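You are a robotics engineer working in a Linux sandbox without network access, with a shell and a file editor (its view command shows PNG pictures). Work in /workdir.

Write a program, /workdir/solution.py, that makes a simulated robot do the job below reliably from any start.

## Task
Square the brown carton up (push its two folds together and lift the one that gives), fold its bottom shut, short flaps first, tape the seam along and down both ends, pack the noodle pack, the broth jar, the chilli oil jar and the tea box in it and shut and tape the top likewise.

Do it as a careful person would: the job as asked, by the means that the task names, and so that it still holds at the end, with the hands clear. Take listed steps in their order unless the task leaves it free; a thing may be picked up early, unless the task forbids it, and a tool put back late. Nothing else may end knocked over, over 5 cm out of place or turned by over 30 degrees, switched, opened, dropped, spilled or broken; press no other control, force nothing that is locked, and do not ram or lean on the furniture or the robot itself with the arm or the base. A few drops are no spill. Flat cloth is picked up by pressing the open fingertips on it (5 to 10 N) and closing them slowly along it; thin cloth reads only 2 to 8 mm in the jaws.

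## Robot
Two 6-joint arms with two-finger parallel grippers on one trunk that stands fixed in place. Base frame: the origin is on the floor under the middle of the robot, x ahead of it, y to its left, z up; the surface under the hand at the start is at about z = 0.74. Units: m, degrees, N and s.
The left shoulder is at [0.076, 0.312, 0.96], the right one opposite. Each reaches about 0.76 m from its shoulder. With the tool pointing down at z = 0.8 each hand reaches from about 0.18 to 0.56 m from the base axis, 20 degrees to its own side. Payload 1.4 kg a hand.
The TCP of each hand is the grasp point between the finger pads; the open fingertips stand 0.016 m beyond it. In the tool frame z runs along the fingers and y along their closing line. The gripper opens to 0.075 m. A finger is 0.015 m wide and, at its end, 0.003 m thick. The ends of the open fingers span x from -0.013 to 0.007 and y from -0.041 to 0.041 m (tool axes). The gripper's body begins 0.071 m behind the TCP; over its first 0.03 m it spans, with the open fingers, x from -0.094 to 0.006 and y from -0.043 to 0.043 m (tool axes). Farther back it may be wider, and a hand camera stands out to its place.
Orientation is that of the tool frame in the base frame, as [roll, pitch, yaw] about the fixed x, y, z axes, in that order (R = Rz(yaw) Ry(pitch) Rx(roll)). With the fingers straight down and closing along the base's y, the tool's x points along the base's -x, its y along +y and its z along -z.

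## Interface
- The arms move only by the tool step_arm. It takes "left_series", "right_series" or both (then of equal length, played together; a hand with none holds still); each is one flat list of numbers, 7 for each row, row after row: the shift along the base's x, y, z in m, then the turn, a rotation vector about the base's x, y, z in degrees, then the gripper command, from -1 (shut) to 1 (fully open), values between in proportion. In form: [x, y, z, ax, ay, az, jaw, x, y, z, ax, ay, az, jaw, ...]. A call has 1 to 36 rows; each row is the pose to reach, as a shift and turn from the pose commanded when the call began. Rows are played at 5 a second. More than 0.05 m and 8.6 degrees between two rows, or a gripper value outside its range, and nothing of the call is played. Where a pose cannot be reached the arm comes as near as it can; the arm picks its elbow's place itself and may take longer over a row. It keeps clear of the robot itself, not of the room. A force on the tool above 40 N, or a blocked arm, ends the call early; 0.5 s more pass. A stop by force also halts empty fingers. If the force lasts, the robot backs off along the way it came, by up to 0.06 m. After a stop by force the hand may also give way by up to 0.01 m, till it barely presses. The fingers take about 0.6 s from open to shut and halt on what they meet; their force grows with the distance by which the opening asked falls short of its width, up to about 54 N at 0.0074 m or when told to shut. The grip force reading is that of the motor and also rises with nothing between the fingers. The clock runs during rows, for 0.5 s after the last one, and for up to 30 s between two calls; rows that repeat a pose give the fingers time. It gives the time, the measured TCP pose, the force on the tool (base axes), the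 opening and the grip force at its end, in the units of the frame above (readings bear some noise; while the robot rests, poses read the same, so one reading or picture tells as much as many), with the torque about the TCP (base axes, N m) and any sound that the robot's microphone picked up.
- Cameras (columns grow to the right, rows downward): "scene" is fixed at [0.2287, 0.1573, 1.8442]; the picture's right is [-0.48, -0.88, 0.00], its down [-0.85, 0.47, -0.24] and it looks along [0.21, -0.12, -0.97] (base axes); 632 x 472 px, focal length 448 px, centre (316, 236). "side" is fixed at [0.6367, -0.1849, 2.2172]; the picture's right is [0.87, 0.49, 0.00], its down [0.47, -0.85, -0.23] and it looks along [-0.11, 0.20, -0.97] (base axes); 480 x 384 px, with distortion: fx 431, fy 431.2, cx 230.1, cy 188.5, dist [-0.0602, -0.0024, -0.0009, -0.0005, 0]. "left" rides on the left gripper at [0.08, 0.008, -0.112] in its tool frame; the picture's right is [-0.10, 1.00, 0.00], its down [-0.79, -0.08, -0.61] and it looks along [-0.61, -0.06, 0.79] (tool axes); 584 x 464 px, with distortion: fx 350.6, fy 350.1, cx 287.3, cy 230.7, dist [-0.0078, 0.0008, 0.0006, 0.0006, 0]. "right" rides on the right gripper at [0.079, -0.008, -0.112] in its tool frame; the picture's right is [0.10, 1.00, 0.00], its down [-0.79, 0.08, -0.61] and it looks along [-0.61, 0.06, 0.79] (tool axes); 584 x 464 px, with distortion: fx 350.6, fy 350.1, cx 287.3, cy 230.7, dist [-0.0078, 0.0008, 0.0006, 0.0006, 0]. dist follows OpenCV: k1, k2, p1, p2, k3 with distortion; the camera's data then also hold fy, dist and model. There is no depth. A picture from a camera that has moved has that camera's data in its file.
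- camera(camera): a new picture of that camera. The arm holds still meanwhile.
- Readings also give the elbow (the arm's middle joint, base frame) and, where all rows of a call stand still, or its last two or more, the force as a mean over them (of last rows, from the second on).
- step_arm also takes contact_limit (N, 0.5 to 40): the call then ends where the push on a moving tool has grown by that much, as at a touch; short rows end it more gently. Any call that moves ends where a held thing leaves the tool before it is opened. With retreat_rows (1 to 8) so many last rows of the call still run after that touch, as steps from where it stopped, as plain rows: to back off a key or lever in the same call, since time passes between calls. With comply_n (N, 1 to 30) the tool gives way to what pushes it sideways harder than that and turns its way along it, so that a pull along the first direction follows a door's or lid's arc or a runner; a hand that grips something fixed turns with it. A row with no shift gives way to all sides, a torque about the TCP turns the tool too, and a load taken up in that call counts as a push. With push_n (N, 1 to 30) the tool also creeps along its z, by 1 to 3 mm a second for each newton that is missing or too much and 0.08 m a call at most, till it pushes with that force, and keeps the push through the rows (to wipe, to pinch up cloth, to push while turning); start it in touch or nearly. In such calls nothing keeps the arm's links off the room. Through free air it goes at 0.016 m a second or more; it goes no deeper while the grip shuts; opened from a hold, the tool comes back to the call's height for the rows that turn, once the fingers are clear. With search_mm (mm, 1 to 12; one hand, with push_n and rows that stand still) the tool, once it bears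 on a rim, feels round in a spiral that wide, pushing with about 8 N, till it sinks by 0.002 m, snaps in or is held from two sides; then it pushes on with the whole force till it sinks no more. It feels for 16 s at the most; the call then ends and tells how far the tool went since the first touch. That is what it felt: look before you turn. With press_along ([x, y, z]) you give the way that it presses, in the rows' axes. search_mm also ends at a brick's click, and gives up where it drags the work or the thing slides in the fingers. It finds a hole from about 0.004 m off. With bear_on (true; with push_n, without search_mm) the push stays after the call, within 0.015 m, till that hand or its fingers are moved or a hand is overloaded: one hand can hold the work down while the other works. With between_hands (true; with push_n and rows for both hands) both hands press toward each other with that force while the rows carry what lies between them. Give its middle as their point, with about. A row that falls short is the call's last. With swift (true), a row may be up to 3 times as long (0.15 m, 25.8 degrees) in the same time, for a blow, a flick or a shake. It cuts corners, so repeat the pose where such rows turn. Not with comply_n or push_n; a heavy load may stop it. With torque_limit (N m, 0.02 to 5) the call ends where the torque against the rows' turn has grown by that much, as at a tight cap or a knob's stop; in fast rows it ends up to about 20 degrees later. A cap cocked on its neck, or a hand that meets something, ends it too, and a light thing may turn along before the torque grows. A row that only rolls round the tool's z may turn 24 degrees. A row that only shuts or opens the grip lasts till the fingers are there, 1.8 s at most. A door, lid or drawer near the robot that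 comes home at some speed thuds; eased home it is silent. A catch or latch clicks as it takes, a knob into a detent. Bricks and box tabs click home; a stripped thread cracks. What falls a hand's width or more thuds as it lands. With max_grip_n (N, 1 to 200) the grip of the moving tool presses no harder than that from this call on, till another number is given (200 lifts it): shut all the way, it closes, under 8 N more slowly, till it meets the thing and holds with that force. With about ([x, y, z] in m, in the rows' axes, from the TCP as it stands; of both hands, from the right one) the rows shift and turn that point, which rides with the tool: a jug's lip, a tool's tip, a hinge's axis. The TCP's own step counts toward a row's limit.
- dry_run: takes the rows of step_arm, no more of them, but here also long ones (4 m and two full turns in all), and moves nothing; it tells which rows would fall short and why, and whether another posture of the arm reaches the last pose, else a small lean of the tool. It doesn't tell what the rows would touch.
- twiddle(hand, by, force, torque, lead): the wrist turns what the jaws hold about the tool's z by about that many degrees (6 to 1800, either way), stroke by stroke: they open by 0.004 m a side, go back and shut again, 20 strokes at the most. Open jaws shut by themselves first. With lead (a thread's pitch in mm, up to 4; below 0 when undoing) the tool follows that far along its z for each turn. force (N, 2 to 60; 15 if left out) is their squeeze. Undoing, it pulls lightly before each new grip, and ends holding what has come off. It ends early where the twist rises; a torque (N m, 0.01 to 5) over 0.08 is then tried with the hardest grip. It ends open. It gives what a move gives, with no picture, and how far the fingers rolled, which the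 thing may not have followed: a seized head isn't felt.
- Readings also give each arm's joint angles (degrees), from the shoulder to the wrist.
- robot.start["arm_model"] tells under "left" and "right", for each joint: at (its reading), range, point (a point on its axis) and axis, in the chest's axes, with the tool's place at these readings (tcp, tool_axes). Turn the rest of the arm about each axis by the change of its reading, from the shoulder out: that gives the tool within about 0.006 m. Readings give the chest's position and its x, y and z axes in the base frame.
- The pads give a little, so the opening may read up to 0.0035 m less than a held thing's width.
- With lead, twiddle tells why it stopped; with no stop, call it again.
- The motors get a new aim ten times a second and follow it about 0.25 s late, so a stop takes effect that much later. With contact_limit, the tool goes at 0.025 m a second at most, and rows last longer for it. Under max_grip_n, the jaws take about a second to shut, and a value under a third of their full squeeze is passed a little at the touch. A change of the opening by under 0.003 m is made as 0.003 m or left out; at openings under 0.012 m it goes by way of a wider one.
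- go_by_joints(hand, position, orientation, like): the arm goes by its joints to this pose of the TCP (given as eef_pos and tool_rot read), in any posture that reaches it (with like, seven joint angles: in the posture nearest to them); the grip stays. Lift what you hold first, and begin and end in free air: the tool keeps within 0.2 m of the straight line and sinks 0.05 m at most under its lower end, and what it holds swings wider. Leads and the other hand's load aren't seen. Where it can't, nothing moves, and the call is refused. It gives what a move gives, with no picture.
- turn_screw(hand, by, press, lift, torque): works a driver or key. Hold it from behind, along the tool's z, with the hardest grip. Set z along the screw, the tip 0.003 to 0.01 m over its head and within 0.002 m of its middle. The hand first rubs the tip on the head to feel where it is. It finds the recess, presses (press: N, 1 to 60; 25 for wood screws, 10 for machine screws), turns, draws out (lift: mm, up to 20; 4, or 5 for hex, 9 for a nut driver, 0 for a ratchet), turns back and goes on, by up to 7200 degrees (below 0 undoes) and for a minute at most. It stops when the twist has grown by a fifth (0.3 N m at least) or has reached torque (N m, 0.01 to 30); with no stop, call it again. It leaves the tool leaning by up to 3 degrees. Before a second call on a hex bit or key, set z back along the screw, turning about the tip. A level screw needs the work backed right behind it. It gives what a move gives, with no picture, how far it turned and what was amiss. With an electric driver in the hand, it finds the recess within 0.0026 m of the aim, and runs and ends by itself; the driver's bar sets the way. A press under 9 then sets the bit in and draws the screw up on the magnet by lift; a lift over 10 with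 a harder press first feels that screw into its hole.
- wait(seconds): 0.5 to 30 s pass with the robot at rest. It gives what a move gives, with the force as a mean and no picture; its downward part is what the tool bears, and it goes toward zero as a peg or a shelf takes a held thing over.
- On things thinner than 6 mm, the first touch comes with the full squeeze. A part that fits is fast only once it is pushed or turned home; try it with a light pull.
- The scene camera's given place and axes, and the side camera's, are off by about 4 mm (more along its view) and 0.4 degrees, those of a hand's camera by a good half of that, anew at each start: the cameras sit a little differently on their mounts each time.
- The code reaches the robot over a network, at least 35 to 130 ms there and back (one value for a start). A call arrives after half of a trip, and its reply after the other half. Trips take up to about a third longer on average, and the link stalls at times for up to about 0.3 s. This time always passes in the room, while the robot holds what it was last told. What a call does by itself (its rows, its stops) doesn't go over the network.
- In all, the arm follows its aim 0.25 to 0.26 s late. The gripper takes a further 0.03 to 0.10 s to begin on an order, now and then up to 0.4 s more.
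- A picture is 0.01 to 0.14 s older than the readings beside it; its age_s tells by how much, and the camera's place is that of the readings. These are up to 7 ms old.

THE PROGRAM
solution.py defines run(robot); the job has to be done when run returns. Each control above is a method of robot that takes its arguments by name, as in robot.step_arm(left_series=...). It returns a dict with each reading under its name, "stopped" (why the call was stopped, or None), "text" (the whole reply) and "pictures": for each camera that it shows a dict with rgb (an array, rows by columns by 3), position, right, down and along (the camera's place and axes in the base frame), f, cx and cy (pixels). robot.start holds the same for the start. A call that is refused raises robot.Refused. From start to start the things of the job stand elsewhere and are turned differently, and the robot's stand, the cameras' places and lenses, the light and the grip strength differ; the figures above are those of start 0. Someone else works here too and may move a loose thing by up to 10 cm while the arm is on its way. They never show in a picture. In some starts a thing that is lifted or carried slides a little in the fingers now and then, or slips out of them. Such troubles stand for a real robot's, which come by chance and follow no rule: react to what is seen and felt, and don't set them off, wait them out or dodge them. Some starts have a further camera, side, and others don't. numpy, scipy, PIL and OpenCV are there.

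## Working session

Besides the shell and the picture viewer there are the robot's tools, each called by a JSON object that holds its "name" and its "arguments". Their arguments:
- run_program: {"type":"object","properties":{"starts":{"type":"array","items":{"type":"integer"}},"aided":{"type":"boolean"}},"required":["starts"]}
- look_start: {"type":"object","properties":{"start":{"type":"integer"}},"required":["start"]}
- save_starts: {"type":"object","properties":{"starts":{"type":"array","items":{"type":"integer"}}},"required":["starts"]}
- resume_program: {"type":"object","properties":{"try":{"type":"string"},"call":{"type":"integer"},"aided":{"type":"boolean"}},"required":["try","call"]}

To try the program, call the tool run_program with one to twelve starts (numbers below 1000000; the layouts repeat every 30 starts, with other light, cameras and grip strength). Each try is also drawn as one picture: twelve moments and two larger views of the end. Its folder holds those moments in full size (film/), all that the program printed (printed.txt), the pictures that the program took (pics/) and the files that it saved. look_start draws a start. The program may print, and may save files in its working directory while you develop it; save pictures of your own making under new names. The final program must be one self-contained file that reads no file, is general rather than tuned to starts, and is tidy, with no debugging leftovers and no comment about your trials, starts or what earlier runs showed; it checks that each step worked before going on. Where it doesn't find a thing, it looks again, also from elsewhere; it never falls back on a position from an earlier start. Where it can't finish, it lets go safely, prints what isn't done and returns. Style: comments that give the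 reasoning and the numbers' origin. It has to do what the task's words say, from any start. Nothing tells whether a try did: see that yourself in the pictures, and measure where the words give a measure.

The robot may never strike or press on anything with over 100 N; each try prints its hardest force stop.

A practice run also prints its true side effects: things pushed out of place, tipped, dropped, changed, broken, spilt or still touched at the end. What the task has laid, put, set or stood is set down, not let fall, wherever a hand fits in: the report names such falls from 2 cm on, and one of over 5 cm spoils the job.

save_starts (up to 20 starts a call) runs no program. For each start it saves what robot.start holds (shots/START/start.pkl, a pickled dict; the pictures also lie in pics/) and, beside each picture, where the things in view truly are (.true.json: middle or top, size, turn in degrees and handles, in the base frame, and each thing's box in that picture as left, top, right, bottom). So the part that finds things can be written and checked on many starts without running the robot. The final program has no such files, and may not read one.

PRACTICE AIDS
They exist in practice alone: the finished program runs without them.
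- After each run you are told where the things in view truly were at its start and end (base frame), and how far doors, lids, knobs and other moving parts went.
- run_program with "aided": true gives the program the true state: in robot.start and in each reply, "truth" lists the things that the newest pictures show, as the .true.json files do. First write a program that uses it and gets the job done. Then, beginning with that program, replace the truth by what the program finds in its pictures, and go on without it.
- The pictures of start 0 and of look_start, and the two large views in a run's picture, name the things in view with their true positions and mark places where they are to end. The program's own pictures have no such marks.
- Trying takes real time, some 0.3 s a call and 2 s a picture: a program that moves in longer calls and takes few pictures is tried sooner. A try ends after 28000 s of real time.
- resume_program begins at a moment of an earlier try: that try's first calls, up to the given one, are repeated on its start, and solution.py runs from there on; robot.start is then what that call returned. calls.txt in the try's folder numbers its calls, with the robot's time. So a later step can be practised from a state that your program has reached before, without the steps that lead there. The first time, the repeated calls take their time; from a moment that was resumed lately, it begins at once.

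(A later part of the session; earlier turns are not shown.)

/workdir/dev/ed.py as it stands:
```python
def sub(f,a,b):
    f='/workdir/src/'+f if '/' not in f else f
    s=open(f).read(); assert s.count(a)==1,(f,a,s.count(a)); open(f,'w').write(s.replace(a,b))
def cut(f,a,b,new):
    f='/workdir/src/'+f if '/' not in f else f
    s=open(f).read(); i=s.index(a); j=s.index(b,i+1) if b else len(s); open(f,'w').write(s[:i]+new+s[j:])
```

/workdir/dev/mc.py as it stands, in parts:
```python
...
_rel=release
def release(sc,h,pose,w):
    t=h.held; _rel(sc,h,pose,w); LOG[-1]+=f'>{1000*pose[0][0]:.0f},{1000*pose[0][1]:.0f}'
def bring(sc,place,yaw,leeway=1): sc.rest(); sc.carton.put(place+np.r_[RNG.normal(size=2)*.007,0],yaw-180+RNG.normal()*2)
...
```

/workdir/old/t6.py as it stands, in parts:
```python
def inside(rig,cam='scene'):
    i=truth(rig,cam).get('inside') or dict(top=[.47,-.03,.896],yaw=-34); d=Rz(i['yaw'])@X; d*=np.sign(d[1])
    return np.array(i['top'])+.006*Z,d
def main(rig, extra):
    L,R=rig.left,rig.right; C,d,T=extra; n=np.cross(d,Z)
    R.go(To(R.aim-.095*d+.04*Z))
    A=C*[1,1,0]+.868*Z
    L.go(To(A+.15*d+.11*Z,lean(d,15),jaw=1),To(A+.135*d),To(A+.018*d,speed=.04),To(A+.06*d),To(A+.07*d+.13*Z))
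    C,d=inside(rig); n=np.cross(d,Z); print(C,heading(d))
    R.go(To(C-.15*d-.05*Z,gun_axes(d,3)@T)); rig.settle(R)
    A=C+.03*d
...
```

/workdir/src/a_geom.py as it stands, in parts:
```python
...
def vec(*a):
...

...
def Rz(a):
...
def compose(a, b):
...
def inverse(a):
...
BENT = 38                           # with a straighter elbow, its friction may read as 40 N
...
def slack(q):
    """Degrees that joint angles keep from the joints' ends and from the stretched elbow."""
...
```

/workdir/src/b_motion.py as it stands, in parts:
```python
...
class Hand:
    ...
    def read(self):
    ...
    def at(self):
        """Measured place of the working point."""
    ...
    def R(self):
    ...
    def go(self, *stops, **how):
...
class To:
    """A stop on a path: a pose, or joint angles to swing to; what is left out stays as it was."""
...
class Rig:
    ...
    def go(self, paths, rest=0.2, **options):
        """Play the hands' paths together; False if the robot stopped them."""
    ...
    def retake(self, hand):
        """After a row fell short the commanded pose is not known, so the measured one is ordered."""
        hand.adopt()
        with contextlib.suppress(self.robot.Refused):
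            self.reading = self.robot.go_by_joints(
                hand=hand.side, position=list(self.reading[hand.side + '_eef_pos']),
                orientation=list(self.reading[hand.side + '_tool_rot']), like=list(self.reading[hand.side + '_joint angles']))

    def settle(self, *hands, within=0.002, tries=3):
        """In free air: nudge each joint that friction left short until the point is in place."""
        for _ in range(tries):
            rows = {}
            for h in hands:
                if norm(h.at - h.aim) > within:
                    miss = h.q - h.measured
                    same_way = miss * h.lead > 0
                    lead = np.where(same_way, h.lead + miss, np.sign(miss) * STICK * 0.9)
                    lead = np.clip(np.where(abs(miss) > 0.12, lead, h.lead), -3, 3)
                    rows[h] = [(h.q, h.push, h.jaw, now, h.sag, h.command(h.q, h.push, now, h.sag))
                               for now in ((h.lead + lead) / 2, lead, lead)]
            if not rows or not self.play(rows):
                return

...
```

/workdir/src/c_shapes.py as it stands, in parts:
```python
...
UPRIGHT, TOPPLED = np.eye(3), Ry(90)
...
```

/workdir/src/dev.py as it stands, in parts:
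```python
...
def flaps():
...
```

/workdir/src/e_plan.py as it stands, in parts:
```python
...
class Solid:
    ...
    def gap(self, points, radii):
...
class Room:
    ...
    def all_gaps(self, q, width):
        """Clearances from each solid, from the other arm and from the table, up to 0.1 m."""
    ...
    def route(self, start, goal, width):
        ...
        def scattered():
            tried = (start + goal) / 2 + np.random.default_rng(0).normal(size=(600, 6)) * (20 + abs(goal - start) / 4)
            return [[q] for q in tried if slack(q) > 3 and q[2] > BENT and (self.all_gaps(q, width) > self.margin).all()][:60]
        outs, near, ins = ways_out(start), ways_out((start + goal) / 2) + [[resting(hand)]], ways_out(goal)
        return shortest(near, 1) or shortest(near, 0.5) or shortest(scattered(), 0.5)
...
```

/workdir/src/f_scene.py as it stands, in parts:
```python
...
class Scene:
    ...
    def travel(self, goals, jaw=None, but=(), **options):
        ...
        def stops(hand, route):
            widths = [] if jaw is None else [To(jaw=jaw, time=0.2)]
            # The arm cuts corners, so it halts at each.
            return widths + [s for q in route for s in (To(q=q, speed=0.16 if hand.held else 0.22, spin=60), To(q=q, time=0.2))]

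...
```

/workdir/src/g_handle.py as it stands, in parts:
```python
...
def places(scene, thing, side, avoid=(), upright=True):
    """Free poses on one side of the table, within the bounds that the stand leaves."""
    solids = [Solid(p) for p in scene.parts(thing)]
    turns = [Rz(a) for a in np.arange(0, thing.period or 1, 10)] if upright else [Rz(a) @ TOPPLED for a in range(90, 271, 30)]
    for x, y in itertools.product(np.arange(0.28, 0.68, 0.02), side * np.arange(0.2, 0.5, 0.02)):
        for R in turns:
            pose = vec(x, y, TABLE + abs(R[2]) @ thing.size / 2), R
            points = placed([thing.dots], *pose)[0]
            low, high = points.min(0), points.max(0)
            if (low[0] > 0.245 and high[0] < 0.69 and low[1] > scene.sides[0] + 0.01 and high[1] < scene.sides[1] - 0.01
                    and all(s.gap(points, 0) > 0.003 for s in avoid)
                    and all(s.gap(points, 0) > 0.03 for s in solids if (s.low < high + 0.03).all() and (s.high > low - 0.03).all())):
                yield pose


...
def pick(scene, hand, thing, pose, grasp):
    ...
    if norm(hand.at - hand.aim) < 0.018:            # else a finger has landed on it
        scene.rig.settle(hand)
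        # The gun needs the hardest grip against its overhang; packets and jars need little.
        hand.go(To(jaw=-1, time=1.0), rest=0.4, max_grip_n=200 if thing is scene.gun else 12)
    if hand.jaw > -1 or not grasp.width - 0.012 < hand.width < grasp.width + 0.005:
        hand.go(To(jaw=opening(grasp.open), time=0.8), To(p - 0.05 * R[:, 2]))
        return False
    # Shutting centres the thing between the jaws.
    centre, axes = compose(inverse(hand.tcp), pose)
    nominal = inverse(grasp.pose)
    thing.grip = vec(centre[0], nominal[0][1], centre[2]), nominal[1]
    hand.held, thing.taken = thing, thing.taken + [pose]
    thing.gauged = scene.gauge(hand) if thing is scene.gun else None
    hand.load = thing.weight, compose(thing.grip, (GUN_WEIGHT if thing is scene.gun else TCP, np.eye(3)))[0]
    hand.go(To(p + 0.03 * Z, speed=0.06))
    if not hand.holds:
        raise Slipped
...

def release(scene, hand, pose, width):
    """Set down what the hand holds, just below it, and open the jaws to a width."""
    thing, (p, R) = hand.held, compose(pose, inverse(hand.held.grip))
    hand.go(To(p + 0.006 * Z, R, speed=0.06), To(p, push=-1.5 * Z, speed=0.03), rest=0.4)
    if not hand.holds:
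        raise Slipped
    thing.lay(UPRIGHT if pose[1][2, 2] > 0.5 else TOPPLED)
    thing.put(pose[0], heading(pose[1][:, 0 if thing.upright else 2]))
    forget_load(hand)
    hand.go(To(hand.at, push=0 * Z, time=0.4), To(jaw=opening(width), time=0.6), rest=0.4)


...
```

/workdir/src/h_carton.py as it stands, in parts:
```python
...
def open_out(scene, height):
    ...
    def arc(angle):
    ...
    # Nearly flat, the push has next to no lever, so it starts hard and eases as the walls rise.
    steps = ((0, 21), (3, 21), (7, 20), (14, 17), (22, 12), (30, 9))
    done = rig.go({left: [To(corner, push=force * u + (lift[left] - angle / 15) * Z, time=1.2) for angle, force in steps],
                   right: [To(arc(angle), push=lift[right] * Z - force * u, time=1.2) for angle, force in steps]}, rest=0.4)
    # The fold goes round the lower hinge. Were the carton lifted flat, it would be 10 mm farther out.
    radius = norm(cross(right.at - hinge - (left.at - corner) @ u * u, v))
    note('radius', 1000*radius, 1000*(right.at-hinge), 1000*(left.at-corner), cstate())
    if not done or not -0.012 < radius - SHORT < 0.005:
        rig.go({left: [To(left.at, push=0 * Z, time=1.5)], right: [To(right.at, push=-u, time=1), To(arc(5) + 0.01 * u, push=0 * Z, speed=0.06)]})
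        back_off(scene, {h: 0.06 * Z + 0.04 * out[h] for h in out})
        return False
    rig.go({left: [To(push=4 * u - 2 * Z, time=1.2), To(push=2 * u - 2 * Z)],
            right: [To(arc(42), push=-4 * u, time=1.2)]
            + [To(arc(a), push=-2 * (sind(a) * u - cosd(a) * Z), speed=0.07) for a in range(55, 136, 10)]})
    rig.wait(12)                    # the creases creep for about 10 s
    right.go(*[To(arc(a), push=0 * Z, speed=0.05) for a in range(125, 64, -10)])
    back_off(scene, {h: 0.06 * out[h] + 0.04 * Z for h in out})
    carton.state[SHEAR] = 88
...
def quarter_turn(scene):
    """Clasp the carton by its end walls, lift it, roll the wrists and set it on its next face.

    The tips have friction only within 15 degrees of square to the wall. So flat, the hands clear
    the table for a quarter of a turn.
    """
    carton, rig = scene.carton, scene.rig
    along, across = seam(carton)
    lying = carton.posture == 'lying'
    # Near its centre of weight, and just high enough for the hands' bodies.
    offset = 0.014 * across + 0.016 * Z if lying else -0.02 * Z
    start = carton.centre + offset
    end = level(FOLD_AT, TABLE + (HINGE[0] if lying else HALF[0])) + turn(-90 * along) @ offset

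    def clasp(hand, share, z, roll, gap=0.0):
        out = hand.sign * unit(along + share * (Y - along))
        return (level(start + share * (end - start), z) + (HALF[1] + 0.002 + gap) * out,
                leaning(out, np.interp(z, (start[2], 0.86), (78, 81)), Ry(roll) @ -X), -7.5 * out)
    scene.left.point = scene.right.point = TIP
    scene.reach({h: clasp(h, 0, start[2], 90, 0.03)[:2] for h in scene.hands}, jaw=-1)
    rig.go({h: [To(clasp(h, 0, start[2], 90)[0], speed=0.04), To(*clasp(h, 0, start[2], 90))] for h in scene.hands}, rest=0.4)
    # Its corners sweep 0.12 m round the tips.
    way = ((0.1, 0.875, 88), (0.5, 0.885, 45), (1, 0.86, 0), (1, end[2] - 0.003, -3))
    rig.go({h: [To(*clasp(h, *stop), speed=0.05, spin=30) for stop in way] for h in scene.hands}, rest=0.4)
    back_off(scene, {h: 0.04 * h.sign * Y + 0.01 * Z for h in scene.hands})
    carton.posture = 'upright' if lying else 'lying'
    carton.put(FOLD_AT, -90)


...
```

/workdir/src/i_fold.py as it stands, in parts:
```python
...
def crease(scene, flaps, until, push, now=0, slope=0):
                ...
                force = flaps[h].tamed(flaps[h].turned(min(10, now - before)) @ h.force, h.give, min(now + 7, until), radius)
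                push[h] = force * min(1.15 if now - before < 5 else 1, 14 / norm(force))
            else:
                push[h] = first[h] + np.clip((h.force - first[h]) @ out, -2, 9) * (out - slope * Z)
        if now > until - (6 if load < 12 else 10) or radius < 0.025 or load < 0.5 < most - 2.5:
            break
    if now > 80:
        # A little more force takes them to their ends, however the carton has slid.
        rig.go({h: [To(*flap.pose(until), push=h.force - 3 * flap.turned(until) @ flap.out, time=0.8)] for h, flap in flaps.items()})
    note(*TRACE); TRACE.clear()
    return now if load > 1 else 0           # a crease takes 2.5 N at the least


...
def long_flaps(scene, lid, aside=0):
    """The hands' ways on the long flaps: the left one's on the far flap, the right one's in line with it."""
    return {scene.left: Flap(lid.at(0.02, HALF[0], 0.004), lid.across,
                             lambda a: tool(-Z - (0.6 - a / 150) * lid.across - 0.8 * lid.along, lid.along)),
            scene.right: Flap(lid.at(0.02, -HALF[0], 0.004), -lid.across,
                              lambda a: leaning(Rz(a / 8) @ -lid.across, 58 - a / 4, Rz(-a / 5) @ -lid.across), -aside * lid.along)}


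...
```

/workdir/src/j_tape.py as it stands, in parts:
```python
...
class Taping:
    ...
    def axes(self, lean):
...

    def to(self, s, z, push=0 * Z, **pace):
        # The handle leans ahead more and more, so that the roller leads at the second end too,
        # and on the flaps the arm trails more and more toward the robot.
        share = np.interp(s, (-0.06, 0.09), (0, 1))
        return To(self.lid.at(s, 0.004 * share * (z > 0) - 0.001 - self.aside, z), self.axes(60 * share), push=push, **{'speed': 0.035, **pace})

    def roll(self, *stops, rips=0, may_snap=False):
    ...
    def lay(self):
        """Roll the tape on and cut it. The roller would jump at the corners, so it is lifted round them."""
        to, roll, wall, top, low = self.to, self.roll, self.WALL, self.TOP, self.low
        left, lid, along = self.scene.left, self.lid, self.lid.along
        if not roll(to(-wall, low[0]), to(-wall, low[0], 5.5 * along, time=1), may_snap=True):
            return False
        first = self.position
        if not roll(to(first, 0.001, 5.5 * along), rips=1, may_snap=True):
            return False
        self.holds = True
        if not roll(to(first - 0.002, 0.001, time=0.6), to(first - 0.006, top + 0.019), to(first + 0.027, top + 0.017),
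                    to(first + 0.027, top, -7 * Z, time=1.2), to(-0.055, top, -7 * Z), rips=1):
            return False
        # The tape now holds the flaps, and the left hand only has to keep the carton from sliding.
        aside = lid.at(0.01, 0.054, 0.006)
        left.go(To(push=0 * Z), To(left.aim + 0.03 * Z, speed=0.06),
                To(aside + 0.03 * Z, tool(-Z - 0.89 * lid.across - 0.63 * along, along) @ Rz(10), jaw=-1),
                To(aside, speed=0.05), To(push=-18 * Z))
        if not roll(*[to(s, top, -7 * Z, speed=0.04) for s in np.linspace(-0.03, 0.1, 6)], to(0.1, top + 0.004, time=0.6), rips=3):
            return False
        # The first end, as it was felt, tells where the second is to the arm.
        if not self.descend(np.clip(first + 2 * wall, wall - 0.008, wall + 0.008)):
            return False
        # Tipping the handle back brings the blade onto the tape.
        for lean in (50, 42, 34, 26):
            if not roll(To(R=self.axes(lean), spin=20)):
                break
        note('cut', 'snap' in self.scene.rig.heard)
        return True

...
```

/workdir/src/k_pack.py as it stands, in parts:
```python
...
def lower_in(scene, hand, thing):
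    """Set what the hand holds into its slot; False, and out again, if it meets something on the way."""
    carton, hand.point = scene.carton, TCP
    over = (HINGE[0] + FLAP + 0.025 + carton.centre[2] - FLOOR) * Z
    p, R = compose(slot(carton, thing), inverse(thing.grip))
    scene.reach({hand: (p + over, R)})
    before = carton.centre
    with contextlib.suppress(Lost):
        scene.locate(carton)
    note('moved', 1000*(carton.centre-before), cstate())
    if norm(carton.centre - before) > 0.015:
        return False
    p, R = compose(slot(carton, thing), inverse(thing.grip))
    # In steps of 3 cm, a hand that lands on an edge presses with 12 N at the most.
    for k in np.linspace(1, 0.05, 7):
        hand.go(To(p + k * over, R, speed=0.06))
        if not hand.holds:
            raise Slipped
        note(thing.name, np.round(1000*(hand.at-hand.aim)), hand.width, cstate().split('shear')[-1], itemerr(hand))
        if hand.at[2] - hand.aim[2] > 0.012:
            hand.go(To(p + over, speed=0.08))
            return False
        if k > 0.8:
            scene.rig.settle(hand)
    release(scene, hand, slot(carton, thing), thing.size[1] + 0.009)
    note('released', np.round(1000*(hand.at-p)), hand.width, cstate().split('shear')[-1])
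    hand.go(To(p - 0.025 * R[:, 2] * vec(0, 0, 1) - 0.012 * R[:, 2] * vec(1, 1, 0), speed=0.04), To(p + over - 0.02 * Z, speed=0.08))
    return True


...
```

```bash
cd /workdir && cat > /tmp/e4.py <<'E'
exec(open('/workdir/dev/ed.py').read())
cut('b_motion.py','''        with contextlib.suppress(self.robot.Refused):
            self.reading = self.robot.go_by_joints(''','''    def settle(''','''        p, rot, q = (list(self.reading[hand.side + key]) for key in ('_eef_pos', '_tool_rot', '_joint angles'))
        with contextlib.suppress(self.robot.Refused):
            self.reading = self.robot.go_by_joints(hand=hand.side, position=p, orientation=rot, like=q)

''')
sub('e_plan.py','''            return [[q] for q in tried if slack(q) > 3 and q[2] > BENT and (self.all_gaps(q, width) > self.margin).all()][:60]''',
'''            return [[q] for q in tried
                    if slack(q) > 3 and q[2] > BENT and (self.all_gaps(q, width) > self.margin).all()][:60]''')
sub('f_scene.py','''            return widths + [s for q in route for s in (To(q=q, speed=0.16 if hand.held else 0.22, spin=60), To(q=q, time=0.2))]''',
'''            speed = 0.16 if hand.held else 0.22
            return widths + [s for q in route for s in (To(q=q, speed=speed, spin=60), To(q=q, time=0.2))]''')
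sub('g_handle.py','''    turns = [Rz(a) for a in np.arange(0, thing.period or 1, 10)] if upright else [Rz(a) @ TOPPLED for a in range(90, 271, 30)]''',
'''    turns = ([Rz(a) for a in np.arange(0, thing.period or 1, 10)] if upright
             else [Rz(a) @ TOPPLED for a in range(90, 271, 30)])''')
sub('g_handle.py','''            if (low[0] > 0.245''','''            near = (s for s in solids if (s.low < high + 0.03).all() and (s.high > low - 0.03).all())
            if (low[0] > 0.245''')
sub('g_handle.py','''                    and all(s.gap(points, 0) > 0.003 for s in avoid)
                    and all(s.gap(points, 0) > 0.03 for s in solids if (s.low < high + 0.03).all() and (s.high > low - 0.03).all())):''',
'''                    and all(s.gap(points, 0) > 0.003 for s in avoid) and all(s.gap(points, 0) > 0.03 for s in near)):''')
sub('h_carton.py','''time=1.5)], right: [To(right.at, push=-u, time=1), To(arc(5)''','''time=1.5)],
                right: [To(right.at, push=-u, time=1), To(arc(5)''')
sub('h_carton.py','''To(*clasp(h, 0, start[2], 90))] for h in scene.hands}, rest=0.4)''','''To(*clasp(h, 0, start[2], 90))]
            for h in scene.hands}, rest=0.4)''')
sub('i_fold.py',''' @ flap.out, time=0.8)] for h, flap in flaps.items()})''',''' @ flap.out, time=0.8)]
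                for h, flap in flaps.items()})''')
sub('i_fold.py','''Rz(-a / 5) @ -lid.across), -aside * lid.along)}''','''Rz(-a / 5) @ -lid.across),
                              -aside * lid.along)}''')
sub('j_tape.py','''    def to(self, s, z, push=0 * Z, **pace):''','''    def to(self, s, z, push=0 * Z, speed=0.035, time=None):''')
sub('j_tape.py','''        return To(self.lid.at(s, 0.004 * share * (z > 0) - 0.001 - self.aside, z), self.axes(60 * share), push=push, **{'speed': 0.035, **pace})''',
'''        across = 0.004 * share * (z > 0) - 0.001 - self.aside
        return To(self.lid.at(s, across, z), self.axes(60 * share), push, speed=speed, time=time)''')
sub('j_tape.py','''        if not roll(*[to(s, top, -7 * Z, speed=0.04) for s in np.linspace(-0.03, 0.1, 6)], to(0.1, top + 0.004, time=0.6), rips=3):''',
'''        stroke = [to(s, top, -7 * Z, speed=0.04) for s in np.linspace(-0.03, 0.1, 6)]
        if not roll(*stroke, to(0.1, top + 0.004, time=0.6), rips=3):''')
sub('k_pack.py','''    hand.go(To(p - 0.025 * R[:, 2] * vec(0, 0, 1) - 0.012 * R[:, 2] * vec(1, 1, 0), speed=0.04), To(p + over - 0.02 * Z, speed=0.08))''',
'''    hand.go(To(p - vec(0.012, 0.012, 0.025) * R[:, 2], speed=0.04), To(p + over - 0.02 * Z, speed=0.08))''')
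sub('g_handle.py','centre, axes = compose(inverse(hand.tcp), pose)','centre = compose(inverse(hand.tcp), pose)[0]')
sub('g_handle.py','def release(scene, hand,','def release(hand,')
sub('g_handle.py','release(scene, hand,','release(hand,')
sub('k_pack.py','release(scene, hand,','release(hand,')
sub('/workdir/dev/mc.py','def release(sc,h,pose,w):\n    t=h.held; _rel(sc,h,pose,w)','def release(h,pose,w):\n    t=h.held; _rel(h,pose,w)')
E
python3 /tmp/e4.py; grep -n "def limbs" -A14 src/a_geom.py
```

```text
(no output)
```

```bash
cd /workdir && grep -n "def limbs" -A14 src/*.py | cut -d- -f3- ; ./final; OMP_NUM_THREADS=1 python3 dev/mc.py 5 1 8 | cut -c1-200
```

```text
src/c_shapes.py:58:def limbs(side, q):
    """Balls (centres and radii) that cover the arm from the shoulder to the wrist."""
    points, axes, _, R = links(side, q)
    _, shoulder, elbow, wrist, centre, _ = points
    fore = unit(wrist - elbow)
    rise = elbow + 0.06 * fore + 0.045 * cross(fore, axes[2])       # the forearm is cranked
    chain = [(shoulder, elbow, 6, 0.05), (elbow, rise, 2, 0.05), (rise, wrist, 7, 0.04),
             (wrist, centre, 2, 0.045), (centre - 0.05 * axes[4], centre + 0.05 * axes[4], 3, 0.04)]
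    centres = np.vstack([np.linspace(a, b, n) for a, b, n, _ in chain])
    return centres, np.concatenate([np.full(n, r) for _, _, n, r in chain])


# ---------------------------------------------------------------- the things

# Colours against the grey table, as log(red/green), log(green/blue) and log brightness.
2778 lines 125 widest
8 5 ok moved te [ 596.  136. -138.] ch0>300,-460 no30>300,440 te30>400,440 | LOST ta42>360,-340 ta15>362,-342 | no3>385,28 br45>420,-260 br10>345,-70 ch11>302,-22 te12>307,30 | ta15>362,-340 | ta42>67
```

```bash
cd /workdir && sed -i 's/    points, axes, _, R = links(side, q)/    points, axes, _, _ = links(side, q)/' src/c_shapes.py && ./final && cp solution.py old/final_096.py && python3 -c "import solution; print('ok')" && rm -rf __pycache__
```

```text
2778 lines 125 widest
ok
```

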